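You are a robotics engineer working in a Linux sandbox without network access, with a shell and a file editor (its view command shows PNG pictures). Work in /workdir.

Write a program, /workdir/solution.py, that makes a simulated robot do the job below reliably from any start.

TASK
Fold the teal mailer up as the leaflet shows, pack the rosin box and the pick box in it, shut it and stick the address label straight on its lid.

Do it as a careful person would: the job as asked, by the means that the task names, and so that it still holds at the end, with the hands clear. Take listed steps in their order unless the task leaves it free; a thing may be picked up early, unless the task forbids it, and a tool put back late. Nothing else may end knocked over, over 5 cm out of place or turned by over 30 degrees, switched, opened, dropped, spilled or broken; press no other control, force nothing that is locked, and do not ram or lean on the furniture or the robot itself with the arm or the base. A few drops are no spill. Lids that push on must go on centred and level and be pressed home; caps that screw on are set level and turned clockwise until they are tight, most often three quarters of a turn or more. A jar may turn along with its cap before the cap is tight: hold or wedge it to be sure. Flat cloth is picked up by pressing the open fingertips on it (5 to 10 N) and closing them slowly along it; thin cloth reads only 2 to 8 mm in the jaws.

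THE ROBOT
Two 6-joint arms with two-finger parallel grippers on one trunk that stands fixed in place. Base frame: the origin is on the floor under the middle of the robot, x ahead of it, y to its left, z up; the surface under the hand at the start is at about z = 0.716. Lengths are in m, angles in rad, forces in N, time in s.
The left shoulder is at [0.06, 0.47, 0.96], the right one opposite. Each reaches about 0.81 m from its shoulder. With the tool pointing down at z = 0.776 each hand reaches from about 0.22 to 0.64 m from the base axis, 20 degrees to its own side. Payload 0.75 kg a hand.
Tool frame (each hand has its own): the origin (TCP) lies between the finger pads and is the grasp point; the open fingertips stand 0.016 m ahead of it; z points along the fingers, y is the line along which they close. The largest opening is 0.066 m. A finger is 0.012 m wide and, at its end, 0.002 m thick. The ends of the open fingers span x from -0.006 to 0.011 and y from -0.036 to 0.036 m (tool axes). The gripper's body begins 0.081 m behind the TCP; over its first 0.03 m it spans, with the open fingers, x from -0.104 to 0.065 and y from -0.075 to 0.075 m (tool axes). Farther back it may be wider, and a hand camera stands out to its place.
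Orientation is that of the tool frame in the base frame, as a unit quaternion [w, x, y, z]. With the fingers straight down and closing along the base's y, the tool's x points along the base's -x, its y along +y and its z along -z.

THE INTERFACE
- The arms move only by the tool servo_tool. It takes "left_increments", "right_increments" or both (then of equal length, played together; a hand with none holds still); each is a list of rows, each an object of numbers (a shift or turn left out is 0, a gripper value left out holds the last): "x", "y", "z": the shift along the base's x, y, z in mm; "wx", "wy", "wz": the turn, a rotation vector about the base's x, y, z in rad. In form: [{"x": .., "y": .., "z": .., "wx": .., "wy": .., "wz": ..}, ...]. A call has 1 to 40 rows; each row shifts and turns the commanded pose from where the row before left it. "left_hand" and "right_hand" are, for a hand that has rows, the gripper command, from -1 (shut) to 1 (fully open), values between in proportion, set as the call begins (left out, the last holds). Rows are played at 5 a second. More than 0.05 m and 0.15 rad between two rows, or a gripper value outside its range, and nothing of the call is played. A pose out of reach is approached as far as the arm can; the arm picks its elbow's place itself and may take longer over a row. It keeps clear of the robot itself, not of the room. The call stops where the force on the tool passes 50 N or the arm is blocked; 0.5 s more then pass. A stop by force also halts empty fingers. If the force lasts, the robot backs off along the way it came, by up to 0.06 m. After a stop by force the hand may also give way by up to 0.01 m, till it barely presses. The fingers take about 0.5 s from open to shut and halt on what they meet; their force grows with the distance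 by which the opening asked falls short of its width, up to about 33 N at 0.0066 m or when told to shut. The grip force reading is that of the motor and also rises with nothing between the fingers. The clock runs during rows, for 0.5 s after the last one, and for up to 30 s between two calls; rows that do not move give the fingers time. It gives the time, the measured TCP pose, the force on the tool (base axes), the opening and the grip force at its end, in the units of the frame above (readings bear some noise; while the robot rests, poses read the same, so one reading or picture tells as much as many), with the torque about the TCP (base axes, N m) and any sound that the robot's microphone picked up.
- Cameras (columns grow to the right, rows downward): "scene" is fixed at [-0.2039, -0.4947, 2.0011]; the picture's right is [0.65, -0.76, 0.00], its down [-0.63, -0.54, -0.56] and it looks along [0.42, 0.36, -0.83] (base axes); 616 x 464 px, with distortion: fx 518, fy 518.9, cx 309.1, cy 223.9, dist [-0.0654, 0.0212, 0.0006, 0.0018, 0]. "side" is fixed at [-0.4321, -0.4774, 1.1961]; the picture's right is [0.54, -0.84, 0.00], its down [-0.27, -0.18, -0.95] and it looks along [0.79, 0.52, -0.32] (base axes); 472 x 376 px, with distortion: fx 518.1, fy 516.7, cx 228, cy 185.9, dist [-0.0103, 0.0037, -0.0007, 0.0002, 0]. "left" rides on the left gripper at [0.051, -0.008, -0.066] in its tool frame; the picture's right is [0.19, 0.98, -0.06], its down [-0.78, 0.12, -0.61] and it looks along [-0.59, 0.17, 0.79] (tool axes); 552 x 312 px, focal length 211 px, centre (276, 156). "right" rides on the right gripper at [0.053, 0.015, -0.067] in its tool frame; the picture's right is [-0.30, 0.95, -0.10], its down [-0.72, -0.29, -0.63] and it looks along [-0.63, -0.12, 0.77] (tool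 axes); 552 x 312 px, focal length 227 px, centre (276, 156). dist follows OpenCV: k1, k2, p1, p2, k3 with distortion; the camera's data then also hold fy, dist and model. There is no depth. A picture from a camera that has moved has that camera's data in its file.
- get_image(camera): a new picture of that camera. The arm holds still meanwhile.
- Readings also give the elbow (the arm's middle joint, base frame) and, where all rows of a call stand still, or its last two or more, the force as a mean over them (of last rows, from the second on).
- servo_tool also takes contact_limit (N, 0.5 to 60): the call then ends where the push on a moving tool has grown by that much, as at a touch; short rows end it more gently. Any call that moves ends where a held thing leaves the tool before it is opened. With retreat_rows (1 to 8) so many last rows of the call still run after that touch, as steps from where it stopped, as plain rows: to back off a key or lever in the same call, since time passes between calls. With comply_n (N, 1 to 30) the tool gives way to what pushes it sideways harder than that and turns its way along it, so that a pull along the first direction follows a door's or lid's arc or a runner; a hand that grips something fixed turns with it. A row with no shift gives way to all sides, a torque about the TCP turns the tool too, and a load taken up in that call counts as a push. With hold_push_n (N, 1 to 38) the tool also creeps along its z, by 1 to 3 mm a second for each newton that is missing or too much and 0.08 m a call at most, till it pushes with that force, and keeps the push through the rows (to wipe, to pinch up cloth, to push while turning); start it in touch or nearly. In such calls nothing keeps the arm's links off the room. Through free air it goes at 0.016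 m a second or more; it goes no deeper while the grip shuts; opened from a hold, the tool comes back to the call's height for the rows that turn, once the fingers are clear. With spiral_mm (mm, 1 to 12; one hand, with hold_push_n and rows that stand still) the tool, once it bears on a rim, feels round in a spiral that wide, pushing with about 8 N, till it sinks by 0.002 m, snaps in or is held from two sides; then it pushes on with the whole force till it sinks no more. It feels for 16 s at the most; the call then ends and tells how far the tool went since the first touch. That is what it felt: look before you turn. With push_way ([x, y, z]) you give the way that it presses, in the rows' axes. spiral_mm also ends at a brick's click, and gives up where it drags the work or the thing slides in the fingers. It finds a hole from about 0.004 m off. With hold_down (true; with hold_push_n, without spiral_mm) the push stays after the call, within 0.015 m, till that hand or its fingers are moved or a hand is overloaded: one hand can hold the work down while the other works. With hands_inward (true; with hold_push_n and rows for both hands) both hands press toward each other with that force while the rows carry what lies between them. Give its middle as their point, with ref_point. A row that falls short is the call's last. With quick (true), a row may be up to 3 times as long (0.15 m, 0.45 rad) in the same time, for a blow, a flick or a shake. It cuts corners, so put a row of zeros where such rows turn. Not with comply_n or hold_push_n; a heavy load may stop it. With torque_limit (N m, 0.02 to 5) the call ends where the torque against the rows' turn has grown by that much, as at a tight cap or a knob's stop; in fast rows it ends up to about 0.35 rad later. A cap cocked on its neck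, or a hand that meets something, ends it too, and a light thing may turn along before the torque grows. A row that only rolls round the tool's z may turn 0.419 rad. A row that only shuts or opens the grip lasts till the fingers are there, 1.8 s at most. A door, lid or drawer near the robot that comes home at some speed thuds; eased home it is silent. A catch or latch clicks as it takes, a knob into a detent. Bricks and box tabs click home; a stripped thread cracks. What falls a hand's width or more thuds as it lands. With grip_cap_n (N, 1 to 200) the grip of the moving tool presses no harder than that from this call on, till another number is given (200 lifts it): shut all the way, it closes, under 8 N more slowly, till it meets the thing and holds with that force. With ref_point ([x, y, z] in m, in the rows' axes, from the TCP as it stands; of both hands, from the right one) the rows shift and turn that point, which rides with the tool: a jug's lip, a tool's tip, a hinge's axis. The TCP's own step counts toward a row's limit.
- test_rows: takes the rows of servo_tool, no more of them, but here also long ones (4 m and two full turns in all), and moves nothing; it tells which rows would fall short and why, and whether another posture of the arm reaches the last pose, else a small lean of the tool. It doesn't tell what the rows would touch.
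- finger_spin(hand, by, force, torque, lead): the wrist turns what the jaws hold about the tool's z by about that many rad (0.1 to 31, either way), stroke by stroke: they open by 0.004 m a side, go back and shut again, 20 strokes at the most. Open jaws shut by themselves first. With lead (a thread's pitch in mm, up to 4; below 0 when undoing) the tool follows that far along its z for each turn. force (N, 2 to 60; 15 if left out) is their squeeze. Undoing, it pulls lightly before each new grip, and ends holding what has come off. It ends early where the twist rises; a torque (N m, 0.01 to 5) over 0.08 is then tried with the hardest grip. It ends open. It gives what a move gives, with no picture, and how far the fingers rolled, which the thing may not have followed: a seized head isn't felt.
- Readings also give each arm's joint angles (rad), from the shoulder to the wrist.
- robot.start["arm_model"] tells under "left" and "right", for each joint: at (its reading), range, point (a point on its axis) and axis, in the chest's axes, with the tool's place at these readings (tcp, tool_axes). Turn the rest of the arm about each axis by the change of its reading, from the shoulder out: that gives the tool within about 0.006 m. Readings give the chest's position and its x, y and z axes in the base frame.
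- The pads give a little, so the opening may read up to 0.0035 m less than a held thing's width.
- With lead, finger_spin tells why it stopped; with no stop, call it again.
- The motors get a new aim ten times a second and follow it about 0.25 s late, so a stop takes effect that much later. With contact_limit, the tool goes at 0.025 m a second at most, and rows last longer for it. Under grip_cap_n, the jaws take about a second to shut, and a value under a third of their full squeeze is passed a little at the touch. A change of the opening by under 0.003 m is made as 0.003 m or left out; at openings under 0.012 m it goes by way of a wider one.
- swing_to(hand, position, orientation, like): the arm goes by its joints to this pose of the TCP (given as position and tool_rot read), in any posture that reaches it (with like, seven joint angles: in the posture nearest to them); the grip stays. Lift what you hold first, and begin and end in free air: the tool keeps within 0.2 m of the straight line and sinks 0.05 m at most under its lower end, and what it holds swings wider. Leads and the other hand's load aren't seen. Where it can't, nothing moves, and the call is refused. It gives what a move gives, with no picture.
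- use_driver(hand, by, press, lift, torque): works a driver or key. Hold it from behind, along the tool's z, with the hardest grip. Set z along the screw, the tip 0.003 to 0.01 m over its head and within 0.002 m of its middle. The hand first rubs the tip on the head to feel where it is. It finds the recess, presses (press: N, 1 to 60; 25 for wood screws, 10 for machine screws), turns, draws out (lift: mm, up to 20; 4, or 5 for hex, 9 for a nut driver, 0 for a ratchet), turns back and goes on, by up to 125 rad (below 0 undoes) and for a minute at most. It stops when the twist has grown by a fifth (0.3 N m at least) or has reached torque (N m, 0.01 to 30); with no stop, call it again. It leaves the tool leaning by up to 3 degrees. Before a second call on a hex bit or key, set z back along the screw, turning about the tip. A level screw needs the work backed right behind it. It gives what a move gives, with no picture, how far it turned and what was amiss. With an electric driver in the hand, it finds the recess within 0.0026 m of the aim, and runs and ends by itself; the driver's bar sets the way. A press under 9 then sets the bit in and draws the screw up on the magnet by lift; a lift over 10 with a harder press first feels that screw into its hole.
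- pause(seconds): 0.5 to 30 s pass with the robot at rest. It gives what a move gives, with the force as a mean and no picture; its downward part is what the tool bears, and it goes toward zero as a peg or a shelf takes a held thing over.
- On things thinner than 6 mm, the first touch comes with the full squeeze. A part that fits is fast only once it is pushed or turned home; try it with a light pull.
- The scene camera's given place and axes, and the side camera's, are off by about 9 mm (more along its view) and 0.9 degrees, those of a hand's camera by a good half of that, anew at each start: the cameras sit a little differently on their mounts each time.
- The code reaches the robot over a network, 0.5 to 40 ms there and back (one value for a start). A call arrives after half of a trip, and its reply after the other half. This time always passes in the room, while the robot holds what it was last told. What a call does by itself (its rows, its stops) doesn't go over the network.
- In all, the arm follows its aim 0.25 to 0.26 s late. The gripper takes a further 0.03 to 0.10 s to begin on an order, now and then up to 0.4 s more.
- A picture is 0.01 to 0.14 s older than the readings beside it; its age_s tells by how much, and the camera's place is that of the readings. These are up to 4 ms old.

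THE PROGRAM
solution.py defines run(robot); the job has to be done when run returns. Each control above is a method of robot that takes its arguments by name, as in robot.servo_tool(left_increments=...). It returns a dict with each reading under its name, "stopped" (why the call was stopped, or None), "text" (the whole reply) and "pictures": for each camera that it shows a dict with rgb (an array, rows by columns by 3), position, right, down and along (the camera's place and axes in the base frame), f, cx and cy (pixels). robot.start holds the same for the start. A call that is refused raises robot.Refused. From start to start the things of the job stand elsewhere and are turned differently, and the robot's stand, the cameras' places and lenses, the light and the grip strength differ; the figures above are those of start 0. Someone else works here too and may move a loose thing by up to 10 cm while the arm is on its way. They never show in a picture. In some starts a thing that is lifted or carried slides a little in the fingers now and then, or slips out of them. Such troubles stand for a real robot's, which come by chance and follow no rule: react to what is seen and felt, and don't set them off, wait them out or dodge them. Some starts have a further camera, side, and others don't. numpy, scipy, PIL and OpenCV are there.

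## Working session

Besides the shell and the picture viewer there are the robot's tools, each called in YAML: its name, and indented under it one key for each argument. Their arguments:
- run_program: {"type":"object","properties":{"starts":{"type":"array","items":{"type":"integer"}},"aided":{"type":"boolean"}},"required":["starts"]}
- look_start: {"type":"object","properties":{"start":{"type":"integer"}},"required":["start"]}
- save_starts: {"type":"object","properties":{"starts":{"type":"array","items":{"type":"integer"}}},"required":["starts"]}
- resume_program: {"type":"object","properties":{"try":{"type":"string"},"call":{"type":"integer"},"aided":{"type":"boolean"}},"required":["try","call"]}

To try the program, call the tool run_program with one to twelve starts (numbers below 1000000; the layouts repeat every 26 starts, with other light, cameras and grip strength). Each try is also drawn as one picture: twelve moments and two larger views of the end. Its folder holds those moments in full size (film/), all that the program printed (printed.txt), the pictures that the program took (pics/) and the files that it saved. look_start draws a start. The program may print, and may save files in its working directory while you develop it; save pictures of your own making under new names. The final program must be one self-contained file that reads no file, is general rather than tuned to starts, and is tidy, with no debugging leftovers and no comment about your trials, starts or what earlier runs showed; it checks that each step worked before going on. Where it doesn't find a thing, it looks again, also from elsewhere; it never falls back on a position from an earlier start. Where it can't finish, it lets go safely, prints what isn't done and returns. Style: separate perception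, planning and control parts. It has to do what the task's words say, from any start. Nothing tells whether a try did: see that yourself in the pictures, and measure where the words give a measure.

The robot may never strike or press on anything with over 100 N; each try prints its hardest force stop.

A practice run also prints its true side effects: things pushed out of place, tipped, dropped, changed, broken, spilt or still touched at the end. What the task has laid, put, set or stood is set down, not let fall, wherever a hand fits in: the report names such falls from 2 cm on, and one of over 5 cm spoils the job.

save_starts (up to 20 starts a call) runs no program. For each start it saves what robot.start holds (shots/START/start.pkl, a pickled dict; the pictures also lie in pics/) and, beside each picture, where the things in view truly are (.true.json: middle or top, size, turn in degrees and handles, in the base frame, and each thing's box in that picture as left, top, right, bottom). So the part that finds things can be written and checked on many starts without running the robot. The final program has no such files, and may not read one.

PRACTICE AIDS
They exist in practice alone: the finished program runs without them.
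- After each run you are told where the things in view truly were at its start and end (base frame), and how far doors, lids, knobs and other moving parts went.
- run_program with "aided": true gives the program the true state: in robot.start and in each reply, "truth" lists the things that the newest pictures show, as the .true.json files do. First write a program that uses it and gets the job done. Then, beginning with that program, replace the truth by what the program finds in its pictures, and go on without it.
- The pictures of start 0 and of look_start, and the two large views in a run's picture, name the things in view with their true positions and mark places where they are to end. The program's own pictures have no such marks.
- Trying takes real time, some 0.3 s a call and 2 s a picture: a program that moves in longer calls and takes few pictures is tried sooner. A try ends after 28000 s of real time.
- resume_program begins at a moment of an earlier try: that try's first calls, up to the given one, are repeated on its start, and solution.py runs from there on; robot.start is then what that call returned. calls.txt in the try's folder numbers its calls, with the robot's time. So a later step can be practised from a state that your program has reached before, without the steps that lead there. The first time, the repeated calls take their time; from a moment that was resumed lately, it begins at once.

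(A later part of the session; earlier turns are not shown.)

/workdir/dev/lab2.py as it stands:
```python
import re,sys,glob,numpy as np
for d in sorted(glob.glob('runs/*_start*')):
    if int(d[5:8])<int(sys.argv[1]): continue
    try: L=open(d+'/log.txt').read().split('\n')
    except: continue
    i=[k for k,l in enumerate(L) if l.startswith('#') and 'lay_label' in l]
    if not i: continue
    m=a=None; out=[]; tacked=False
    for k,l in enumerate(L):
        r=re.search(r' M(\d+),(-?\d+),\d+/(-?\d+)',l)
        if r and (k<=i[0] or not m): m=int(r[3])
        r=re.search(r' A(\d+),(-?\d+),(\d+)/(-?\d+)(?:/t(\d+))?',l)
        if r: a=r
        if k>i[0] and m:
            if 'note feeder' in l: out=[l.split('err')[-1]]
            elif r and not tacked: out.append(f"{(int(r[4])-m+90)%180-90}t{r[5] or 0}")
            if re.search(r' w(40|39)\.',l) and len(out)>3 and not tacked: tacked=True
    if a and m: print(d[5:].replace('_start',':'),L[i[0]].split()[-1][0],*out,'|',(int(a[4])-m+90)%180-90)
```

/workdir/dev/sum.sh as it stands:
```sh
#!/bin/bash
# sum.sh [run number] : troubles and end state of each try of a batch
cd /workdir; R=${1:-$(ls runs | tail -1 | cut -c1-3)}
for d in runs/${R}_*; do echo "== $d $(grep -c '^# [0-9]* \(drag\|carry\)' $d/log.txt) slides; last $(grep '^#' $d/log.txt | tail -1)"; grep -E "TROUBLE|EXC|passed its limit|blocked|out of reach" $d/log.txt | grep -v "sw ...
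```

run_program:
  starts: [58,123,59,65,68,77,88,127,63,64]
  aided: true

```text
start 58: the program ran to its end; ended at 1372 s after 641 calls; force stops 0; side effects: none; picture: runs/103_start58/film.png
truly, at the start (base frame, m): teal mailer middle [0.29, -0.133, 0.719], turned -85.0 degrees; rosin box middle [0.231, 0.133, 0.729], turned -71.0 degrees; teal mailer inside top [0.294, -0.132, 0.721], turned -85.0 degrees; pick box middle [0.398, 0.095, 0.728], turned -173.0 degrees; address label middle [0.273, -0.479, 0.793], turned -59.0 degrees; label feeder middle [0.308, -0.459, 0.755], turned -59.0 degrees; teal mailer right inner wall middle [0.307, -0.326, 0.719], turned to 0.0 degrees (shut 90.0, open 0.0); teal mailer right wall top middle [0.304, -0.292, 0.719], turned to 0.0 degrees (shut 90.0, open 0.0); teal mailer right outer wall middle [0.301, -0.257, 0.719], turned to -0.0 degrees (shut 90.0, open 0.0); teal mailer right back ear middle [0.384, -0.238, 0.719], turned to 0.0 degrees (shut 90.0, open 0.0); teal mailer right front ear middle [0.216, -0.253, 0.719], turned to -0.0 degrees (shut 90.0, open 0.0); teal mailer right lid wing middle [0.468, -0.222, 0.719], turned to 0.0 degrees (shut 90.0, open 0.0); teal mailer back wall middle [0.375, -0.125, 0.719], turned to -0.0 degrees (shut 90.0, open 0.0); teal mailer left wall top middle [0.276, 0.027, 0.719], turned to 0.0 degrees (shut 90.0, open 0.0); teal mailer left inner wall middle [0.273, 0.061, 0.719], turned to 0.0 degrees (shut 90.0, open 0.0); teal mailer left outer wall middle [0.279, -0.008, 0.719], turned to -0.0 degrees (shut 90.0, open 0.0)
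truly, at the end (base frame, m): address label middle [0.363, -0.041, 0.782], turned -79.0 degrees; teal mailer left wall top middle [0.344, 0.067, 0.782], turned to 93.1 degrees (shut 90.0, open 0.0); teal mailer right wall top middle [0.375, -0.11, 0.782], turned to 93.7 degrees (shut 90.0, open 0.0); teal mailer left outer wall middle [0.343, 0.071, 0.751], turned to 89.6 degrees (shut 90.0, open 0.0); teal mailer right outer wall middle [0.376, -0.113, 0.751], turned to 89.6 degrees (shut 90.0, open 0.0); teal mailer left inner wall middle [0.344, 0.064, 0.751], turned to 86.3 degrees (shut 90.0, open 0.0); teal mailer left lid wing middle [0.347, 0.058, 0.757], turned to 92.9 degrees (shut 90.0, open 0.0); teal mailer right inner wall middle [0.374, -0.106, 0.751], turned to 85.7 degrees (shut 90.0, open 0.0); teal mailer right lid wing middle [0.375, -0.101, 0.757], turned to 92.5 degrees (shut 90.0, open 0.0); label feeder middle [0.308, -0.459, 0.755], turned -59.0 degrees; teal mailer lid middle [0.36, -0.021, 0.78], turned to 91.5 degrees (shut 90.0, open 0.0); teal mailer front wall middle [0.306, -0.031, 0.75], turned to 89.4 degrees (shut 90.0, open 0.0); mailer leaflet middle [0.533, 0.399, 0.85], turned -88.0 degrees
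truly, parts that move: teal mailer right inner wall turns from 90 (shut) to 0 (open) degrees: 0 at the start, -0.1 to 119.1 on the way, 85.7 at the end; teal mailer right wall top turns from 90 (shut) to 0 (open) degrees: 0 at the start, -0.3 to 98.6 on the way, 93.7 at the end; teal mailer right outer wall turns from 90 (shut) to 0 (open) degrees: -0 at the start, -0.1 to 90.4 on the way, 89.6 at the end; teal mailer right back ear turns from 90 (shut) to 0 (open) degrees: 0 at the start, -31.6 to 165.4 on the way, 89.6 at the end; teal mailer right front ear turns from 90 (shut) to 0 (open) degrees: -0 at the start, -52.4 to 166.4 on the way, 89.6 at the end; teal mailer right lid wing turns from 90 (shut) to 0 (open) degrees: 0 at the start, -15.5 to 166.5 on the way, 92.5 at the end; teal mailer back wall turns from 90 (shut) to 0 (open) degrees: -0 at the start, -0 to 149.8 on the way, 91 at the end; teal mailer left wall top turns from 90 (shut) to 0 (open) degrees: 0 at the start, -0.5 to 95.1 on the way, 93.1 at the end

start 123: the program ran to its end; ended at 1316 s after 643 calls; force stops 0; side effects: none; picture: runs/103_start123/film.png
truly, at the start (base frame, m): teal mailer middle [0.309, 0.104, 0.723], turned -87.0 degrees; rosin box middle [0.378, 0.304, 0.732], turned -77.0 degrees; teal mailer inside top [0.313, 0.104, 0.724], turned -87.0 degrees; pick box middle [0.477, 0.3, 0.732], turned -99.0 degrees; address label middle [0.271, -0.239, 0.796], turned -125.0 degrees; teal mailer right outer wall middle [0.316, -0.021, 0.723], turned to -0.0 degrees (shut 90.0, open 0.0); teal mailer right wall top middle [0.318, -0.055, 0.723], turned to 0.0 degrees (shut 90.0, open 0.0); teal mailer right front ear middle [0.232, -0.014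, 0.723], turned to -0.0 degrees (shut 90.0, open 0.0); teal mailer right inner wall middle [0.32, -0.09, 0.723], turned to 0.0 degrees (shut 90.0, open 0.0); teal mailer right back ear middle [0.4, -0.004, 0.723], turned to 0.0 degrees (shut 90.0, open 0.0); teal mailer front wall middle [0.224, 0.099, 0.723], turned to 0.0 degrees (shut 90.0, open 0.0); teal mailer back wall middle [0.394, 0.109, 0.723], turned to -0.0 degrees (shut 90.0, open 0.0); teal mailer right lid wing middle [0.484, 0.01, 0.723], turned to 0.0 degrees (shut 90.0, open 0.0); label feeder middle [0.304, -0.262, 0.759], turned -125.0 degrees; teal mailer lid middle [0.478, 0.114, 0.723], turned to -0.0 degrees (shut 90.0, open 0.0); teal mailer left front ear middle [0.218, 0.213, 0.723], turned to -0.0 degrees (shut 90.0, open 0.0)
truly, at the end (base frame, m): address label middle [0.419, -0.003, 0.786], turned -84.0 degrees; label feeder middle [0.304, -0.262, 0.759], turned -125.0 degrees; teal mailer right wall top middle [0.427, -0.076, 0.786], turned to 93.2 degrees (shut 90.0, open 0.0); teal mailer left wall top middle [0.408, 0.103, 0.786], turned to 93.0 degrees (shut 90.0, open 0.0); teal mailer right outer wall middle [0.428, -0.079, 0.755], turned to 89.6 degrees (shut 90.0, open 0.0); teal mailer left outer wall middle [0.408, 0.107, 0.755], turned to 89.6 degrees (shut 90.0, open 0.0); teal mailer right inner wall middle [0.427, -0.072, 0.754], turned to 86.1 degrees (shut 90.0, open 0.0); teal mailer right lid wing middle [0.428, -0.067, 0.76], turned to 93.2 degrees (shut 90.0, open 0.0); teal mailer left inner wall middle [0.409, 0.1, 0.754], turned to 86.3 degrees (shut 90.0, open 0.0); teal mailer left lid wing middle [0.411, 0.095, 0.76], turned to 91.5 degrees (shut 90.0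, open 0.0); teal mailer lid middle [0.418, 0.014, 0.783], turned to 91.5 degrees (shut 90.0, open 0.0); teal mailer front wall middle [0.364, 0.008, 0.754], turned to 89.4 degrees (shut 90.0, open 0.0); teal mailer tuck flap middle [0.367, 0.008, 0.753], turned to 88.1 degrees (shut 90.0, open 0.0); teal mailer back wall middle [0.471, 0.019, 0.754], turned to 91.0 degrees (shut 90.0, open 0.0)
truly, parts that move: teal mailer right outer wall turns from 90 (shut) to 0 (open) degrees: -0 at the start, -0.1 to 90.5 on the way, 89.6 at the end; teal mailer right wall top turns from 90 (shut) to 0 (open) degrees: 0 at the start, 0 to 98.1 on the way, 93.2 at the end; teal mailer right front ear turns from 90 (shut) to 0 (open) degrees: -0 at the start, -47.3 to 166 on the way, 89.5 at the end; teal mailer right inner wall turns from 90 (shut) to 0 (open) degrees: 0 at the start, -0.1 to 119.3 on the way, 86.1 at the end; teal mailer right back ear turns from 90 (shut) to 0 (open) degrees: 0 at the start, -31.9 to 166.8 on the way, 89.5 at the end; teal mailer front wall turns from 90 (shut) to 0 (open) degrees: 0 at the start, 0 to 153.3 on the way, 89.4 at the end; teal mailer back wall turns from 90 (shut) to 0 (open) degrees: -0 at the start, -0 to 149.4 on the way, 91 at the end; teal mailer right lid wing turns from 90 (shut) to 0 (open) degrees: 0 at the start, -17.9 to 166.3 on the way, 93.2 at the end
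Trying again to pack the rosin box: the rosin box is not where it was.

start 59: the program ran to its end; ended at 1426 s after 677 calls; force stops 0; side effects: none; picture: runs/103_start59/film.png
truly, at the start (base frame, m): teal mailer middle [0.283, -0.007, 0.722], turned -63.0 degrees; rosin box middle [0.273, 0.249, 0.731], turned -117.0 degrees; teal mailer inside top [0.287, -0.005, 0.724], turned -63.0 degrees; pick box middle [0.363, 0.273, 0.731], turned -54.0 degrees; address label middle [0.373, -0.358, 0.796], turned -94.0 degrees; teal mailer right outer wall middle [0.34, -0.118, 0.722], turned to -0.0 degrees (shut 90.0, open 0.0); teal mailer right wall top middle [0.356, -0.149, 0.722], turned to 0.0 degrees (shut 90.0, open 0.0); teal mailer left lid wing middle [0.386, 0.164, 0.722], turned to 0.0 degrees (shut 90.0, open 0.0); teal mailer right inner wall middle [0.372, -0.18, 0.722], turned to 0.0 degrees (shut 90.0, open 0.0); teal mailer right front ear middle [0.26, -0.147, 0.722], turned to -0.0 degrees (shut 90.0, open 0.0); teal mailer right back ear middle [0.41, -0.07, 0.722], turned to 0.0 degrees (shut 90.0, open 0.0); teal mailer left back ear middle [0.306, 0.133, 0.722], turned to 0.0 degrees (shut 90.0, open 0.0); teal mailer front wall middle [0.207, -0.046, 0.722], turned to 0.0 degrees (shut 90.0, open 0.0); teal mailer back wall middle [0.359, 0.032, 0.722], turned to -0.0 degrees (shut 90.0, open 0.0); teal mailer lid middle [0.434, 0.07, 0.722], turned to -0.0 degrees (shut 90.0, open 0.0); teal mailer right lid wing middle [0.482, -0.023, 0.722], turned to 0.0 degrees (shut 90.0, open 0.0)
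truly, at the end (base frame, m): address label middle [0.379, -0.018, 0.785], turned -82.0 degrees; teal mailer right wall top middle [0.388, -0.087, 0.785], turned to 93.7 degrees (shut 90.0, open 0.0); teal mailer left wall top middle [0.364, 0.092, 0.785], turned to 93.1 degrees (shut 90.0, open 0.0); label feeder middle [0.414, -0.362, 0.758], turned -94.0 degrees; teal mailer right outer wall middle [0.388, -0.091, 0.754], turned to 89.6 degrees (shut 90.0, open 0.0); teal mailer left outer wall middle [0.363, 0.095, 0.754], turned to 89.6 degrees (shut 90.0, open 0.0); teal mailer right inner wall middle [0.387, -0.083, 0.754], turned to 85.6 degrees (shut 90.0, open 0.0); teal mailer left inner wall middle [0.364, 0.088, 0.754], turned to 86.3 degrees (shut 90.0, open 0.0); teal mailer left lid wing middle [0.366, 0.083, 0.76], turned to 91.9 degrees (shut 90.0, open 0.0); teal mailer right lid wing middle [0.388, -0.078, 0.76], turned to 92.6 degrees (shut 90.0, open 0.0); teal mailer lid middle [0.376, 0.002, 0.783], turned to 91.5 degrees (shut 90.0, open 0.0); teal mailer front wall middle [0.322, -0.005, 0.753], turned to 89.4 degrees (shut 90.0, open 0.0); mailer leaflet middle [0.535, 0.46, 0.853], turned -88.0 degrees
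truly, parts that move: teal mailer right outer wall turns from 90 (shut) to 0 (open) degrees: -0 at the start, -0.1 to 90.4 on the way, 89.6 at the end; teal mailer right wall top turns from 90 (shut) to 0 (open) degrees: 0 at the start, -0.4 to 98.2 on the way, 93.7 at the end; teal mailer left lid wing turns from 90 (shut) to 0 (open) degrees: 0 at the start, 0 to 164.7 on the way, 91.9 at the end; teal mailer right inner wall turns from 90 (shut) to 0 (open) degrees: 0 at the start, 0 to 112.1 on the way, 85.6 at the end; teal mailer right front ear turns from 90 (shut) to 0 (open) degrees: -0 at the start, -60.1 to 164.3 on the way, 89.7 at the end; teal mailer right back ear turns from 90 (shut) to 0 (open) degrees: 0 at the start, -30.3 to 166.7 on the way, 89.7 at the end; teal mailer left back ear turns from 90 (shut) to 0 (open) degrees: 0 at the start, -31.9 to 165.1 on the way, 89.5 at the end; teal mailer front wall turns from 90 (shut) to 0 (open) degrees: 0 at the start, 0 to 157 on the way, 89.4 at the end
Trying again to raise the back wall: the pick box is not where it was.

start 65: the program ran to its end; ended at 1305 s after 611 calls; force stops 0; side effects: none; picture: runs/103_start65/film.png
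truly, at the start (base frame, m): teal mailer middle [0.331, 0.014, 0.727], turned -101.0 degrees; rosin box middle [0.228, 0.272, 0.736], turned -67.0 degrees; teal mailer inside top [0.335, 0.013, 0.729], turned -101.0 degrees; pick box middle [0.398, 0.339, 0.735], turned 32.0 degrees; address label middle [0.462, -0.254, 0.801], turned -101.0 degrees; teal mailer right outer wall middle [0.308, -0.109, 0.727], turned to -0.0 degrees (shut 90.0, open 0.0); teal mailer right back ear middle [0.393, -0.113, 0.727], turned to 0.0 degrees (shut 90.0, open 0.0); teal mailer back wall middle [0.415, -0.002, 0.727], turned to -0.0 degrees (shut 90.0, open 0.0); teal mailer right wall top middle [0.301, -0.143, 0.727], turned to 0.0 degrees (shut 90.0, open 0.0); teal mailer right front ear middle [0.227, -0.082, 0.727], turned to -0.0 degrees (shut 90.0, open 0.0); teal mailer front wall middle [0.247, 0.03, 0.727], turned to 0.0 degrees (shut 90.0, open 0.0); teal mailer right inner wall middle [0.295, -0.177, 0.727], turned to 0.0 degrees (shut 90.0, open 0.0); teal mailer right lid wing middle [0.478, -0.12, 0.727], turned to 0.0 degrees (shut 90.0, open 0.0); teal mailer lid middle [0.497, -0.017, 0.727], turned to -0.0 degrees (shut 90.0, open 0.0); teal mailer left back ear middle [0.434, 0.111, 0.727], turned to 0.0 degrees (shut 90.0, open 0.0); teal mailer left outer wall middle [0.354, 0.137, 0.727], turned to -0.0 degrees (shut 90.0, open 0.0)
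truly, at the end (base frame, m): address label middle [0.34, 0.0, 0.79], turned -90.0 degrees; teal mailer right wall top middle [0.34, -0.072, 0.79], turned to 93.9 degrees (shut 90.0, open 0.0); teal mailer left wall top middle [0.341, 0.108, 0.79], turned to 93.3 degrees (shut 90.0, open 0.0); teal mailer right outer wall middle [0.34, -0.076, 0.759], turned to 89.6 degrees (shut 90.0, open 0.0); teal mailer left outer wall middle [0.341, 0.111, 0.759], turned to 89.6 degrees (shut 90.0, open 0.0); teal mailer right inner wall middle [0.34, -0.069, 0.759], turned to 85.4 degrees (shut 90.0, open 0.0); teal mailer left inner wall middle [0.341, 0.104, 0.759], turned to 86.0 degrees (shut 90.0, open 0.0); teal mailer right lid wing middle [0.342, -0.063, 0.765], turned to 92.8 degrees (shut 90.0, open 0.0); teal mailer left lid wing middle [0.342, 0.099, 0.765], turned to 92.3 degrees (shut 90.0, open 0.0); teal mailer lid middle [0.341, 0.018, 0.788], turned to 91.5 degrees (shut 90.0, open 0.0); teal mailer front wall middle [0.286, 0.018, 0.758], turned to 89.4 degrees (shut 90.0, open 0.0); label feeder middle [0.502, -0.262, 0.763], turned -101.0 degrees; teal mailer back wall middle [0.394, 0.018, 0.759], turned to 91.0 degrees (shut 90.0, open 0.0); mailer leaflet middle [0.55, 0.561, 0.858], turned -75.0 degrees
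truly, parts that move: teal mailer right outer wall turns from 90 (shut) to 0 (open) degrees: -0 at the start, -0.1 to 90.6 on the way, 89.6 at the end; teal mailer right back ear turns from 90 (shut) to 0 (open) degrees: 0 at the start, -34 to 164.8 on the way, 89.5 at the end; teal mailer back wall turns from 90 (shut) to 0 (open) degrees: -0 at the start, -0 to 143.7 on the way, 91 at the end; teal mailer right wall top turns from 90 (shut) to 0 (open) degrees: 0 at the start, -0.4 to 99.2 on the way, 93.9 at the end; teal mailer right front ear turns from 90 (shut) to 0 (open) degrees: -0 at the start, -29.2 to 167.1 on the way, 89.5 at the end; teal mailer front wall turns from 90 (shut) to 0 (open) degrees: 0 at the start, 0 to 148.8 on the way, 89.4 at the end; teal mailer right inner wall turns from 90 (shut) to 0 (open) degrees: 0 at the start, -0.1 to 115.6 on the way, 85.4 at the end; teal mailer right lid wing turns from 90 (shut) to 0 (open) degrees: 0 at the start, -1.5 to 165.4 on the way, 92.8 at the end

start 68: the program ran to its end; ended at 1363 s after 635 calls; force stops 0; side effects: none; picture: runs/103_start68/film.png
truly, at the start (base frame, m): teal mailer middle [0.231, -0.013, 0.719], turned -82.0 degrees; rosin box middle [0.252, 0.286, 0.73], turned -102.0 degrees; teal mailer inside top [0.235, -0.013, 0.721], turned -82.0 degrees; pick box middle [0.386, 0.302, 0.728], turned -65.0 degrees; address label middle [0.385, -0.311, 0.793], turned -92.0 degrees; teal mailer right back ear middle [0.33, -0.115, 0.719], turned to 0.0 degrees (shut 90.0, open 0.0); teal mailer right lid wing middle [0.413, -0.095, 0.719], turned to 0.0 degrees (shut 90.0, open 0.0); mailer leaflet middle [0.555, 0.497, 0.851], turned -92.0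 degrees; teal mailer right outer wall middle [0.248, -0.137, 0.719], turned to -0.0 degrees (shut 90.0, open 0.0); teal mailer back wall middle [0.316, -0.002, 0.719], turned to -0.0 degrees (shut 90.0, open 0.0); teal mailer right wall top middle [0.253, -0.172, 0.719], turned to 0.0 degrees (shut 90.0, open 0.0); teal mailer lid middle [0.399, 0.009, 0.719], turned to -0.0 degrees (shut 90.0, open 0.0); teal mailer right inner wall middle [0.257, -0.206, 0.719], turned to 0.0 degrees (shut 90.0, open 0.0); teal mailer left lid wing middle [0.385, 0.113, 0.719], turned to 0.0 degrees (shut 90.0, open 0.0); teal mailer right front ear middle [0.163, -0.137, 0.719], turned to -0.0 degrees (shut 90.0, open 0.0); label feeder middle [0.425, -0.312, 0.755], turned -92.0 degrees
truly, at the end (base frame, m): address label middle [0.362, -0.005, 0.782], turned -89.0 degrees; teal mailer right wall top middle [0.361, -0.073, 0.782], turned to 93.4 degrees (shut 90.0, open 0.0); teal mailer left wall top middle [0.362, 0.107, 0.782], turned to 93.7 degrees (shut 90.0, open 0.0); teal mailer right outer wall middle [0.361, -0.076, 0.751], turned to 89.6 degrees (shut 90.0, open 0.0); teal mailer left outer wall middle [0.362, 0.111, 0.751], turned to 89.6 degrees (shut 90.0, open 0.0); teal mailer right inner wall middle [0.361, -0.069, 0.751], turned to 86.0 degrees (shut 90.0, open 0.0); teal mailer right lid wing middle [0.362, -0.064, 0.757], turned to 91.5 degrees (shut 90.0, open 0.0); teal mailer left inner wall middle [0.362, 0.104, 0.751], turned to 85.6 degrees (shut 90.0, open 0.0); teal mailer left lid wing middle [0.363, 0.098, 0.757], turned to 92.0 degrees (shut 90.0, open 0.0); label feeder middle [0.425, -0.312, 0.755], turned -92.0 degrees; teal mailer lid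 middle [0.362, 0.017, 0.78], turned to 91.5 degrees (shut 90.0, open 0.0); teal mailer front wall middle [0.307, 0.018, 0.751], turned to 89.4 degrees (shut 90.0, open 0.0); teal mailer back wall middle [0.415, 0.017, 0.751], turned to 91.0 degrees (shut 90.0, open 0.0); mailer leaflet middle [0.555, 0.497, 0.851], turned -92.0 degrees
truly, parts that move: teal mailer right back ear turns from 90 (shut) to 0 (open) degrees: 0 at the start, -29 to 166.5 on the way, 89.7 at the end; teal mailer right lid wing turns from 90 (shut) to 0 (open) degrees: 0 at the start, -1.4 to 164.3 on the way, 91.5 at the end; teal mailer right outer wall turns from 90 (shut) to 0 (open) degrees: -0 at the start, -0.1 to 90.4 on the way, 89.6 at the end; teal mailer back wall turns from 90 (shut) to 0 (open) degrees: -0 at the start, -0 to 148.8 on the way, 91 at the end; teal mailer right wall top turns from 90 (shut) to 0 (open) degrees: 0 at the start, -0.7 to 96.1 on the way, 93.4 at the end; teal mailer lid turns from 90 (shut) to 0 (open) degrees: -0 at the start, -3.9 to 91.5 on the way, 91.5 at the end; teal mailer right inner wall turns from 90 (shut) to 0 (open) degrees: 0 at the start, -0.1 to 118 on the way, 86 at the end; teal mailer left lid wing turns from 90 (shut) to 0 (open) degrees: 0 at the start, -15.7 to 165.1 on the way, 92 at the end

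start 77: the program ran to its end; ended at 1384 s after 643 calls; force stops 0; side effects: none; picture: runs/103_start77/film.png
truly, at the start (base frame, m): teal mailer middle [0.351, -0.016, 0.716], turned -36.0 degrees; rosin box middle [0.267, 0.299, 0.725], turned -73.0 degrees; teal mailer inside top [0.354, -0.013, 0.718], turned -36.0 degrees; pick box middle [0.34, 0.33, 0.725], turned 111.0 degrees; address label middle [0.436, -0.295, 0.79], turned -82.0 degrees; teal mailer front wall middle [0.301, -0.085, 0.716], turned to 0.0 degrees (shut 90.0, open 0.0); teal mailer right front ear middle [0.394, -0.151, 0.716], turned to -0.0 degrees (shut 90.0, open 0.0); teal mailer left lid wing middle [0.366, 0.183, 0.716], turned to 0.0 degrees (shut 90.0, open 0.0); teal mailer right outer wall middle [0.452, -0.09, 0.716], turned to -0.0 degrees (shut 90.0, open 0.0); teal mailer left back ear middle [0.309, 0.119, 0.716], turned to 0.0 degrees (shut 90.0, open 0.0); teal mailer right wall top middle [0.481, -0.11, 0.716], turned to 0.0 degrees (shut 90.0, open 0.0); teal mailer lid middle [0.451, 0.121, 0.716], turned to -0.0 degrees (shut 90.0, open 0.0); teal mailer left front ear middle [0.21, -0.017, 0.716], turned to -0.0 degrees (shut 90.0, open 0.0); teal mailer tuck flap middle [0.498, 0.186, 0.716], turned to -0.0 degrees (shut 90.0, open 0.0); teal mailer back wall middle [0.402, 0.053, 0.716], turned to -0.0 degrees (shut 90.0, open 0.0); teal mailer right inner wall middle [0.508, -0.13, 0.716], turned to 0.0 degrees (shut 90.0, open 0.0)
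truly, at the end (base frame, m): address label middle [0.359, -0.022, 0.779], turned -89.0 degrees; teal mailer right wall top middle [0.362, -0.093, 0.779], turned to 93.1 degrees (shut 90.0, open 0.0); teal mailer left wall top middle [0.36, 0.087, 0.779], turned to 93.2 degrees (shut 90.0, open 0.0); teal mailer right outer wall middle [0.362, -0.097, 0.748], turned to 89.6 degrees (shut 90.0, open 0.0); teal mailer left outer wall middle [0.36, 0.09, 0.748], turned to 89.6 degrees (shut 90.0, open 0.0); teal mailer right inner wall middle [0.362, -0.09, 0.748], turned to 86.2 degrees (shut 90.0, open 0.0); teal mailer right lid wing middle [0.363, -0.083, 0.754], turned to 95.1 degrees (shut 90.0, open 0.0); teal mailer left inner wall middle [0.36, 0.083, 0.748], turned to 86.2 degrees (shut 90.0, open 0.0); teal mailer left lid wing middle [0.361, 0.077, 0.754], turned to 94.0 degrees (shut 90.0, open 0.0); label feeder middle [0.476, -0.289, 0.752], turned -82.0 degrees; teal mailer lid middle [0.362, -0.003, 0.777], turned to 91.5 degrees (shut 90.0, open 0.0); teal mailer front wall middle [0.307, -0.004, 0.748], turned to 89.4 degrees (shut 90.0, open 0.0); teal mailer back wall middle [0.415, -0.003, 0.748], turned to 91.0 degrees (shut 90.0, open 0.0); mailer leaflet middle [0.503, 0.537, 0.848], turned -92.0 degrees
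truly, parts that move: teal mailer front wall turns from 90 (shut) to 0 (open) degrees: 0 at the start, 0 to 152.2 on the way, 89.4 at the end; teal mailer right front ear turns from 90 (shut) to 0 (open) degrees: -0 at the start, -42.9 to 165.2 on the way, 89.5 at the end; teal mailer left lid wing turns from 90 (shut) to 0 (open) degrees: 0 at the start, -15.6 to 166.6 on the way, 94 at the end; teal mailer right outer wall turns from 90 (shut) to 0 (open) degrees: -0 at the start, -0.1 to 90.4 on the way, 89.6 at the end; teal mailer left back ear turns from 90 (shut) to 0 (open) degrees: 0 at the start, -31.6 to 172 on the way, 90 at the end; teal mailer right wall top turns from 90 (shut) to 0 (open) degrees: 0 at the start, -0.1 to 96 on the way, 93.1 at the end; teal mailer lid turns from 90 (shut) to 0 (open) degrees: -0 at the start, -3.5 to 91.5 on the way, 91.5 at the end; teal mailer left front ear turns from 90 (shut) to 0 (open) degrees: -0 at the start, -42.9 to 165.3 on the way, 89.5 at the end

start 88: the program ran to its end; ended at 1267 s after 607 calls; force stops 0; side effects: none; picture: runs/103_start88/film.png
truly, at the start (base frame, m): teal mailer middle [0.298, 0.086, 0.724], turned -125.0 degrees; rosin box middle [0.242, 0.283, 0.734], turned -93.0 degrees; teal mailer inside top [0.301, 0.084, 0.726], turned -125.0 degrees; pick box middle [0.332, 0.329, 0.734], turned -100.0 degrees; address label middle [0.336, -0.336, 0.798], turned -102.0 degrees; teal mailer right back ear middle [0.3, -0.055, 0.724], turned to 0.0 degrees (shut 90.0, open 0.0); teal mailer right outer wall middle [0.225, -0.016, 0.724], turned to -0.0 degrees (shut 90.0, open 0.0); teal mailer back wall middle [0.368, 0.036, 0.724], turned to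 -0.0 degrees (shut 90.0, open 0.0); teal mailer right wall top middle [0.205, -0.044, 0.724], turned to 0.0 degrees (shut 90.0, open 0.0); mailer leaflet middle [0.557, 0.493, 0.856], turned -95.0 degrees; teal mailer right inner wall middle [0.185, -0.072, 0.724], turned to 0.0 degrees (shut 90.0, open 0.0); teal mailer right lid wing middle [0.375, -0.098, 0.724], turned to 0.0 degrees (shut 90.0, open 0.0); teal mailer front wall middle [0.229, 0.136, 0.724], turned to 0.0 degrees (shut 90.0, open 0.0); teal mailer lid middle [0.436, -0.012, 0.724], turned to -0.0 degrees (shut 90.0, open 0.0); teal mailer left inner wall middle [0.411, 0.244, 0.724], turned to 0.0 degrees (shut 90.0, open 0.0); teal mailer left back ear middle [0.432, 0.13, 0.724], turned to 0.0 degrees (shut 90.0, open 0.0)
truly, at the end (base frame, m): address label middle [0.378, -0.019, 0.787], turned -76.0 degrees; label feeder middle [0.376, -0.343, 0.76], turned -103.0 degrees; teal mailer left wall top middle [0.347, 0.086, 0.787], turned to 93.2 degrees (shut 90.0, open 0.0); teal mailer right wall top middle [0.397, -0.088, 0.787], turned to 93.4 degrees (shut 90.0, open 0.0); teal mailer left outer wall middle [0.346, 0.089, 0.756], turned to 89.6 degrees (shut 90.0, open 0.0); teal mailer right outer wall middle [0.398, -0.091, 0.756], turned to 89.6 degrees (shut 90.0, open 0.0); teal mailer left inner wall middle [0.348, 0.082, 0.756], turned to 86.2 degrees (shut 90.0, open 0.0); teal mailer left lid wing middle [0.351, 0.077, 0.762], turned to 92.6 degrees (shut 90.0, open 0.0); teal mailer right inner wall middle [0.396, -0.084, 0.756], turned to 86.0 degrees (shut 90.0, open 0.0); teal mailer right lid wing middle [0.395, -0.078, 0.762], turned to 94.5 degrees (shut 90.0, open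 0.0); teal mailer lid middle [0.372, -0.001, 0.785], turned to 91.5 degrees (shut 90.0, open 0.0); teal mailer front wall middle [0.32, -0.016, 0.756], turned to 89.4 degrees (shut 90.0, open 0.0); teal mailer back wall middle [0.423, 0.014, 0.756], turned to 91.0 degrees (shut 90.0, open 0.0); mailer leaflet middle [0.557, 0.493, 0.856], turned -95.0 degrees
truly, parts that move: teal mailer right back ear turns from 90 (shut) to 0 (open) degrees: 0 at the start, -30.4 to 165.7 on the way, 89.5 at the end; teal mailer right outer wall turns from 90 (shut) to 0 (open) degrees: -0 at the start, -0.1 to 90.4 on the way, 89.6 at the end; teal mailer back wall turns from 90 (shut) to 0 (open) degrees: -0 at the start, -0 to 149.3 on the way, 91 at the end; teal mailer right wall top turns from 90 (shut) to 0 (open) degrees: 0 at the start, -0.2 to 98.5 on the way, 93.4 at the end; teal mailer right inner wall turns from 90 (shut) to 0 (open) degrees: 0 at the start, 0 to 119 on the way, 86 at the end; teal mailer right lid wing turns from 90 (shut) to 0 (open) degrees: 0 at the start, -18.1 to 170.9 on the way, 94.5 at the end; teal mailer front wall turns from 90 (shut) to 0 (open) degrees: 0 at the start, 0 to 145.6 on the way, 89.4 at the end; teal mailer lid turns from 90 (shut) to 0 (open) degrees: -0 at the start, -3.6 to 91.5 on the way, 91.5 at the end

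start 127: the program ran to its end; ended at 1551 s after 749 calls; force stops 0; side effects: none; picture: runs/103_start127/film.png
truly, at the start (base frame, m): teal mailer middle [0.343, 0.006, 0.727], turned -114.0 degrees; rosin box middle [0.415, 0.316, 0.736], turned -117.0 degrees; teal mailer inside top [0.346, 0.005, 0.728], turned -114.0 degrees; pick box middle [0.513, 0.281, 0.735], turned 27.0 degrees; address label middle [0.234, -0.259, 0.801], turned -119.0 degrees; teal mailer right outer wall middle [0.292, -0.108, 0.727], turned to -0.0 degrees (shut 90.0, open 0.0); teal mailer right back ear middle [0.373, -0.132, 0.727], turned to 0.0 degrees (shut 90.0, open 0.0); teal mailer right wall top middle [0.278, -0.14, 0.727], turned to 0.0 degrees (shut 90.0, open 0.0); teal mailer back wall middle [0.421, -0.028, 0.727], turned to -0.0 degrees (shut 90.0, open 0.0); teal mailer right inner wall middle [0.264, -0.171, 0.727], turned to 0.0 degrees (shut 90.0, open 0.0); teal mailer right front ear middle [0.22, -0.064, 0.727], turned to -0.0 degrees (shut 90.0, open 0.0); teal mailer right lid wing middle [0.455, -0.158, 0.727], turned to 0.0 degrees (shut 90.0, open 0.0); teal mailer front wall middle [0.265, 0.041, 0.727], turned to 0.0 degrees (shut 90.0, open 0.0); teal mailer lid middle [0.498, -0.062, 0.727], turned to -0.0 degrees (shut 90.0, open 0.0); label feeder middle [0.27, -0.279, 0.763], turned -119.0 degrees; teal mailer left inner wall middle [0.421, 0.184, 0.727], turned to 0.0 degrees (shut 90.0, open 0.0)
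truly, at the end (base frame, m): address label middle [0.409, 0.009, 0.79], turned -93.0 degrees; label feeder middle [0.27, -0.279, 0.763], turned -119.0 degrees; teal mailer right wall top middle [0.392, -0.067, 0.79], turned to 93.1 degrees (shut 90.0, open 0.0); teal mailer left wall top middle [0.419, 0.112, 0.79], turned to 93.0 degrees (shut 90.0, open 0.0); teal mailer right outer wall middle [0.392, -0.07, 0.759], turned to 89.6 degrees (shut 90.0, open 0.0); teal mailer left outer wall middle [0.419, 0.115, 0.759], turned to 89.6 degrees (shut 90.0, open 0.0); teal mailer right inner wall middle [0.393, -0.063, 0.759], turned to 86.2 degrees (shut 90.0, open 0.0); teal mailer right lid wing middle [0.395, -0.058, 0.765], turned to 92.7 degrees (shut 90.0, open 0.0); teal mailer left inner wall middle [0.418, 0.108, 0.759], turned to 86.3 degrees (shut 90.0, open 0.0); teal mailer left lid wing middle [0.419, 0.102, 0.765], turned to 92.7 degrees (shut 90.0, open 0.0); teal mailer lid middle [0.406, 0.022, 0.788], turned to 91.5 degrees (shut 90.0, open 0.0); teal mailer front wall middle [0.352, 0.03, 0.758], turned to 89.4 degrees (shut 90.0, open 0.0); mailer leaflet middle [0.747, 0.341, 0.858], turned -98.0 degrees
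truly, parts that move: teal mailer right outer wall turns from 90 (shut) to 0 (open) degrees: -0 at the start, -0.1 to 90.5 on the way, 89.6 at the end; teal mailer right back ear turns from 90 (shut) to 0 (open) degrees: 0 at the start, -32.2 to 164.6 on the way, 89.5 at the end; teal mailer right wall top turns from 90 (shut) to 0 (open) degrees: 0 at the start, -0.5 to 95.7 on the way, 93.1 at the end; teal mailer back wall turns from 90 (shut) to 0 (open) degrees: -0 at the start, -0 to 144.8 on the way, 91 at the end; teal mailer right inner wall turns from 90 (shut) to 0 (open) degrees: 0 at the start, 0 to 117.3 on the way, 86.2 at the end; teal mailer right front ear turns from 90 (shut) to 0 (open) degrees: -0 at the start, -61.8 to 164.1 on the way, 89.5 at the end; teal mailer right lid wing turns from 90 (shut) to 0 (open) degrees: 0 at the start, -15.7 to 165.9 on the way, 92.7 at the end; teal mailer front wall turns from 90 (shut) to 0 (open) degrees: 0 at the start, 0 to 157.5 on the way, 89.4 at the end
Trying again to press the label down: the label sits askew.
Trying again to press the label down: the label sits askew.
Trying again to press the label down: the label sits askew.
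Trying again to press the label down: the label sits askew.

start 63: the program ran to its end; ended at 1291 s after 611 calls; force stops 0; side effects: none; picture: runs/103_start63/film.png
truly, at the start (base frame, m): teal mailer middle [0.294, -0.059, 0.724], turned -71.0 degrees; rosin box middle [0.319, 0.177, 0.733], turned -129.0 degrees; teal mailer inside top [0.298, -0.058, 0.726], turned -71.0 degrees; pick box middle [0.415, 0.198, 0.733], turned 173.0 degrees; address label middle [0.317, -0.439, 0.798], turned -86.0 degrees; teal mailer left back ear middle [0.338, 0.076, 0.724], turned to 0.0 degrees (shut 90.0, open 0.0); teal mailer left lid wing middle [0.422, 0.095, 0.724], turned to 0.0 degrees (shut 90.0, open 0.0); teal mailer left outer wall middle [0.254, 0.06, 0.724], turned to -0.0 degrees (shut 90.0, open 0.0); teal mailer left wall top middle [0.243, 0.093, 0.724], turned to 0.0 degrees (shut 90.0, open 0.0); teal mailer back wall middle [0.376, -0.032, 0.724], turned to -0.0 degrees (shut 90.0, open 0.0); teal mailer left inner wall middle [0.232, 0.125, 0.724], turned to 0.0 degrees (shut 90.0, open 0.0); label feeder middle [0.357, -0.437, 0.76], turned -86.0 degrees; teal mailer right inner wall middle [0.356, -0.243, 0.724], turned to 0.0 degrees (shut 90.0, open 0.0); teal mailer lid middle [0.455, -0.005, 0.724], turned to -0.0 degrees (shut 90.0, open 0.0); teal mailer right wall top middle [0.345, -0.21, 0.724], turned to 0.0 degrees (shut 90.0, open 0.0); teal mailer left front ear middle [0.178, 0.022, 0.724], turned to -0.0 degrees (shut 90.0, open 0.0)
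truly, at the end (base frame, m): address label middle [0.388, -0.019, 0.787], turned -88.0 degrees; teal mailer right wall top middle [0.392, -0.09, 0.787], turned to 93.4 degrees (shut 90.0, open 0.0); teal mailer left wall top middle [0.389, 0.091, 0.787], turned to 93.2 degrees (shut 90.0, open 0.0); teal mailer right outer wall middle [0.392, -0.093, 0.756], turned to 89.6 degrees (shut 90.0, open 0.0); teal mailer left outer wall middle [0.389, 0.094, 0.756], turned to 89.6 degrees (shut 90.0, open 0.0); teal mailer right inner wall middle [0.392, -0.086, 0.756], turned to 86.0 degrees (shut 90.0, open 0.0); teal mailer left inner wall middle [0.389, 0.087, 0.756], turned to 86.2 degrees (shut 90.0, open 0.0); teal mailer right lid wing middle [0.393, -0.08, 0.762], turned to 92.9 degrees (shut 90.0, open 0.0); teal mailer left lid wing middle [0.39, 0.082, 0.762], turned to 91.9 degrees (shut 90.0, open 0.0); label feeder middle [0.357, -0.437, 0.76], turned -86.0 degrees; teal mailer lid middle [0.391, 0.001, 0.785], turned to 91.5 degrees (shut 90.0, open 0.0); teal mailer front wall middle [0.336, 0.0, 0.756], turned to 89.4 degrees (shut 90.0, open 0.0); mailer leaflet middle [0.663, 0.429, 0.855], turned -97.0 degrees
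truly, parts that move: teal mailer left back ear turns from 90 (shut) to 0 (open) degrees: 0 at the start, -33.2 to 166.5 on the way, 89.5 at the end; teal mailer left lid wing turns from 90 (shut) to 0 (open) degrees: 0 at the start, 0 to 165.6 on the way, 91.9 at the end; teal mailer left outer wall turns from 90 (shut) to 0 (open) degrees: -0 at the start, -0.2 to 91.3 on the way, 89.6 at the end; teal mailer left wall top turns from 90 (shut) to 0 (open) degrees: 0 at the start, -0.2 to 95 on the way, 93.2 at the end; teal mailer back wall turns from 90 (shut) to 0 (open) degrees: -0 at the start, -0 to 149.4 on the way, 91 at the end; teal mailer left inner wall turns from 90 (shut) to 0 (open) degrees: 0 at the start, 0 to 111.6 on the way, 86.2 at the end; teal mailer right inner wall turns from 90 (shut) to 0 (open) degrees: 0 at the start, -0.1 to 113 on the way, 86 at the end; teal mailer lid turns from 90 (shut) to 0 (open) degrees: -0 at the start, -3.7 to 91.5 on the way, 91.5 at the end

start 64: the program ran to its end; ended at 1184 s after 581 calls; force stops 0; side effects: none; picture: runs/103_start64/film.png
truly, at the start (base frame, m): teal mailer middle [0.293, -0.004, 0.716], turned -66.0 degrees; rosin box middle [0.268, 0.266, 0.725], turned -104.0 degrees; teal mailer inside top [0.297, -0.002, 0.717], turned -66.0 degrees; pick box middle [0.361, 0.269, 0.724], turned -63.0 degrees; address label middle [0.381, -0.346, 0.789], turned -74.0 degrees; teal mailer left lid wing middle [0.404, 0.162, 0.716], turned to 0.0 degrees (shut 90.0, open 0.0); teal mailer left back ear middle [0.323, 0.134, 0.716], turned to 0.0 degrees (shut 90.0, open 0.0); teal mailer right outer wall middle [0.345, -0.118, 0.716], turned to -0.0 degrees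 (shut 90.0, open 0.0); teal mailer right wall top middle [0.359, -0.15, 0.716], turned to 0.0 degrees (shut 90.0, open 0.0); teal mailer right inner wall middle [0.373, -0.181, 0.716], turned to 0.0 degrees (shut 90.0, open 0.0); teal mailer right front ear middle [0.263, -0.142, 0.716], turned to -0.0 degrees (shut 90.0, open 0.0); teal mailer right back ear middle [0.417, -0.073, 0.716], turned to 0.0 degrees (shut 90.0, open 0.0); teal mailer lid middle [0.447, 0.066, 0.716], turned to -0.0 degrees (shut 90.0, open 0.0); teal mailer tuck flap middle [0.52, 0.099, 0.716], turned to -0.0 degrees (shut 90.0, open 0.0); teal mailer left inner wall middle [0.213, 0.173, 0.716], turned to 0.0 degrees (shut 90.0, open 0.0); teal mailer left wall top middle [0.227, 0.142, 0.716], turned to 0.0 degrees (shut 90.0, open 0.0)
truly, at the end (base frame, m): address label middle [0.418, 0.011, 0.779], turned -86.0 degrees; teal mailer right wall top middle [0.423, -0.061, 0.779], turned to 93.7 degrees (shut 90.0, open 0.0); teal mailer left wall top middle [0.413, 0.12, 0.779], turned to 93.2 degrees (shut 90.0, open 0.0); label feeder middle [0.42, -0.335, 0.752], turned -74.0 degrees; teal mailer right outer wall middle [0.423, -0.064, 0.748], turned to 89.6 degrees (shut 90.0, open 0.0); teal mailer left outer wall middle [0.413, 0.123, 0.748], turned to 89.6 degrees (shut 90.0, open 0.0); teal mailer right inner wall middle [0.422, -0.057, 0.747], turned to 85.6 degrees (shut 90.0, open 0.0); teal mailer right lid wing middle [0.423, -0.052, 0.753], turned to 91.9 degrees (shut 90.0, open 0.0); teal mailer left inner wall middle [0.413, 0.116, 0.747], turned to 86.1 degrees (shut 90.0, open 0.0); teal mailer left lid wing middle [0.415, 0.111, 0.753], turned to 91.4 degrees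 (shut 90.0, open 0.0); teal mailer lid middle [0.418, 0.029, 0.776], turned to 91.5 degrees (shut 90.0, open 0.0); teal mailer front wall middle [0.364, 0.027, 0.747], turned to 89.4 degrees (shut 90.0, open 0.0); teal mailer back wall middle [0.471, 0.032, 0.747], turned to 91.0 degrees (shut 90.0, open 0.0); mailer leaflet middle [0.543, 0.549, 0.847], turned -93.0 degrees
truly, parts that move: teal mailer left lid wing turns from 90 (shut) to 0 (open) degrees: 0 at the start, -0.3 to 164 on the way, 91.4 at the end; teal mailer left back ear turns from 90 (shut) to 0 (open) degrees: 0 at the start, -32.9 to 165.7 on the way, 89.5 at the end; teal mailer right outer wall turns from 90 (shut) to 0 (open) degrees: -0 at the start, -0.1 to 90.5 on the way, 89.6 at the end; teal mailer right wall top turns from 90 (shut) to 0 (open) degrees: 0 at the start, -0.2 to 94.9 on the way, 93.7 at the end; teal mailer right inner wall turns from 90 (shut) to 0 (open) degrees: 0 at the start, -0.1 to 118.7 on the way, 85.6 at the end; teal mailer right front ear turns from 90 (shut) to 0 (open) degrees: -0 at the start, -21.7 to 165.8 on the way, 89.5 at the end; teal mailer right back ear turns from 90 (shut) to 0 (open) degrees: 0 at the start, -31.6 to 165.7 on the way, 89.5 at the end; teal mailer lid turns from 90 (shut) to 0 (open) degrees: -0 at the start, -3.5 to 91.5 on the way, 91.5 at the end
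```

```bash
cd /workdir; dev/sum.sh
```

```text
== runs/103_start123 4 slides; last # 630 press_label right
TROUBLE 438 the rosin box is not where it was < take_box pack
== runs/103_start127 4 slides; last # 740 press_label right
TROUBLE 593 the label sits askew < press_label perform
TROUBLE 632 the label sits askew < press_label perform
TROUBLE 671 the label sits askew < press_label perform
TROUBLE 710 the label sits askew < press_label perform
TROUBLE 749 the label sits askew < press_label perform
EXC Trouble('the label sits askew') work>do_next_step>perform>g>press_label>check
== runs/103_start58 9 slides; last # 628 press_label left
== runs/103_start59 7 slides; last # 664 press_label left
TROUBLE 63 the pick box is not where it was < take_box clear_boxes
== runs/103_start63 5 slides; last # 598 press_label left
== runs/103_start64 3 slides; last # 568 press_label left
== runs/103_start65 7 slides; last # 598 press_label left
== runs/103_start68 8 slides; last # 622 press_label left
== runs/103_start77 9 slides; last # 630 press_label left
== runs/103_start88 5 slides; last # 594 press_label left
```

```bash
cd /workdir && python3 dev/lab2.py 103; for s in 127 88; do echo "== $s"; awk '/find_label/{f=1} /press_label/{f=0} f' runs/103_start$s/log.txt | grep -v tight | cut -c1-120; done
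```

```text
103:123 l  -3,4,3/-1 -44t0 -47t27 -5t33 -4t33 -5t34 1t2 -3t3 | -3
103:127 l  295,227,11/-5 | -1
103:58 r  -1,5,5/-0 21t0 22t27 5t32 4t32 4t33 0t2 0t2 | 1
103:59 r  -1,1,2/-1 -12t0 -10t28 5t33 4t33 5t34 0t2 | 0
103:63 r  2,0,2/-0 3t0 5t34 3t31 3t33 1t4 | 1
103:64 r  0,-1,0/0 13t0 15t27 4t32 5t32 5t32 1t4 | 1
103:65 r  7,3,-1/0 -11t0 -10t28 4t33 3t33 4t34 0t2 -1t2 | 0
103:68 r  1,3,4/1 -2t0 0t27 5t32 5t33 1t2 | 1
103:77 r  5,3,0/1 8t0 10t27 4t33 4t33 5t33 1t4 | 1
103:88 r  1,-1,4/1 -20t0 -24t46 -2t31 -2t31 -2t31 -2t32 -2t2 4t0 7t1 | 7
== 127
# 542 find_label right
543 R 272,-165,148 |
545 R 309,-162,147 |
  note feeder 0.90 233,-260/-120 err -1,-1,0/-1
  note feeder 0.87 234,-260/-119 err 0,-1,1/0
547 R 225,-71,150 |
  see 809/925 729/827 err -2,-2/0.4 lid+6
# 551 lay_label left
552 R 564,-87,260 |
553 L 231,-185,117 e0,-3,-2 |
555 L 219,-173,113 |
  note feeder 0.94 230,-260/-119 err -4,-1,1/0
  note feeder 1.00 230,-260/-120 err -4,-1,1/-1
557 L 211,-179,122 e1,0,3 w20.2 |
558 L 226,-182,77 |
559 L 253,-187,73 |
560 L 256,-190,77 e3,-3,3 w2.2 | A233,-262,807/-119
561 L 263,-169,165 w0.0 | A262,-254,872/-117/t53
562 L -76,-28,143 | A418,91,853/-87/t33
563 R 225,-72,149 | A418,91,854/-86/t32
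  see 554/669 488/610 err -2,-2/0.1
567 R 93,1,108 |
568 L 6,-28,113 | A416,8,824/-87/t32
569 L 1,-35,68 | A411,10,794/-84/t2
  see ri 89/146 err 0,0/0.8
571 L -3,-36,68 | A409,8,795/-93/t2
  see ri 39/173 err 0,0/0.8
573 R 33,8,76 w39.5 |
574 R 34,7,67 e1,-1,2 F-5,2,16 w40.0 | A409,8,794/-93/t3
575 L -4,-37,66 w5.9 | A409,8,792/-93/t3
576 L -30,-43,67 | A409,8,790/-93/t3
577 L -87,-43,117 |
578 L -225,-72,150 w66.1 |
579 R 33,8,86 w39.5 |
580 R 226,-72,150 w65.5 |
  see 673/941 659/901 err -1,-1/-0.4
== 88
# 551 find_label right
552 R 316,-84,147 |
554 R 366,-108,137 |
  note feeder 0.91 337,-337/-100 err 1,-1,1/2
  note feeder 0.93 336,-338/-101 err 0,-2,5/1
556 R 224,-70,151 e-1,2,1 |
  see 904/1027 877/955 err -1,-2/0.7 front+11
  WRONG front 100 is 89
# 560 lay_label right
561 R 318,-87,150 |
563 R 372,-101,140 |
  note feeder 0.91 336,-338/-101 err 0,-2,5/1
  note feeder 0.93 337,-337/-101 err 1,-1,4/1
565 R 378,-137,120 w20.3 |
566 R 361,-133,77 |
567 R 361,-132,78 |
568 R 336,-121,74 |
569 R 333,-121,78 e-2,0,4 F5,-11,27 w0.8 | A336,-334,803/-103
570 R 342,-102,165 w0.0 | A357,-350,874/-107/t46
571 R 110,-28,143 | A395,-93,856/-85/t31
572 L -226,-71,150 | A395,-92,856/-85/t31
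  see 525/666 513/653 err -1,-2/0.8 front+11
  WRONG front 100 is 89
576 L -55,0,106 e2,-1,-1 | A395,-92,855/-85/t31
577 R 30,-30,114 e-1,-2,1 | A382,-13,825/-85/t32
578 R 35,-34,68 | A378,-16,792/-85/t2
  see le 68/179 err -3,-4/0.7 front+11
580 R 39,-31,68 | tuck=89 A378,-17,792/-79
  see le 64/196 err -3,-4/4.8 front+11
582 R 39,-32,68 | A378,-18,792/-76/t1
583 L 2,8,75 w40.2 |
584 L 2,7,66 F5,3,14 | tuck=88 A378,-18,791/-76/t2
585 R 39,-32,67 e-2,0,2 w5.9 | A378,-19,790/-76/t3
586 R 65,-40,68 e-1,1,3 | A378,-19,787/-76/t3
587 R 122,-45,115 |
588 R 225,-72,149 w65.9 |
589 L 3,9,86 |
590 L -225,-72,150 w65.9 |
  see 878/987 889/968 err -3,-5/9.6 front+11
  WRONG front 100 is 89
```

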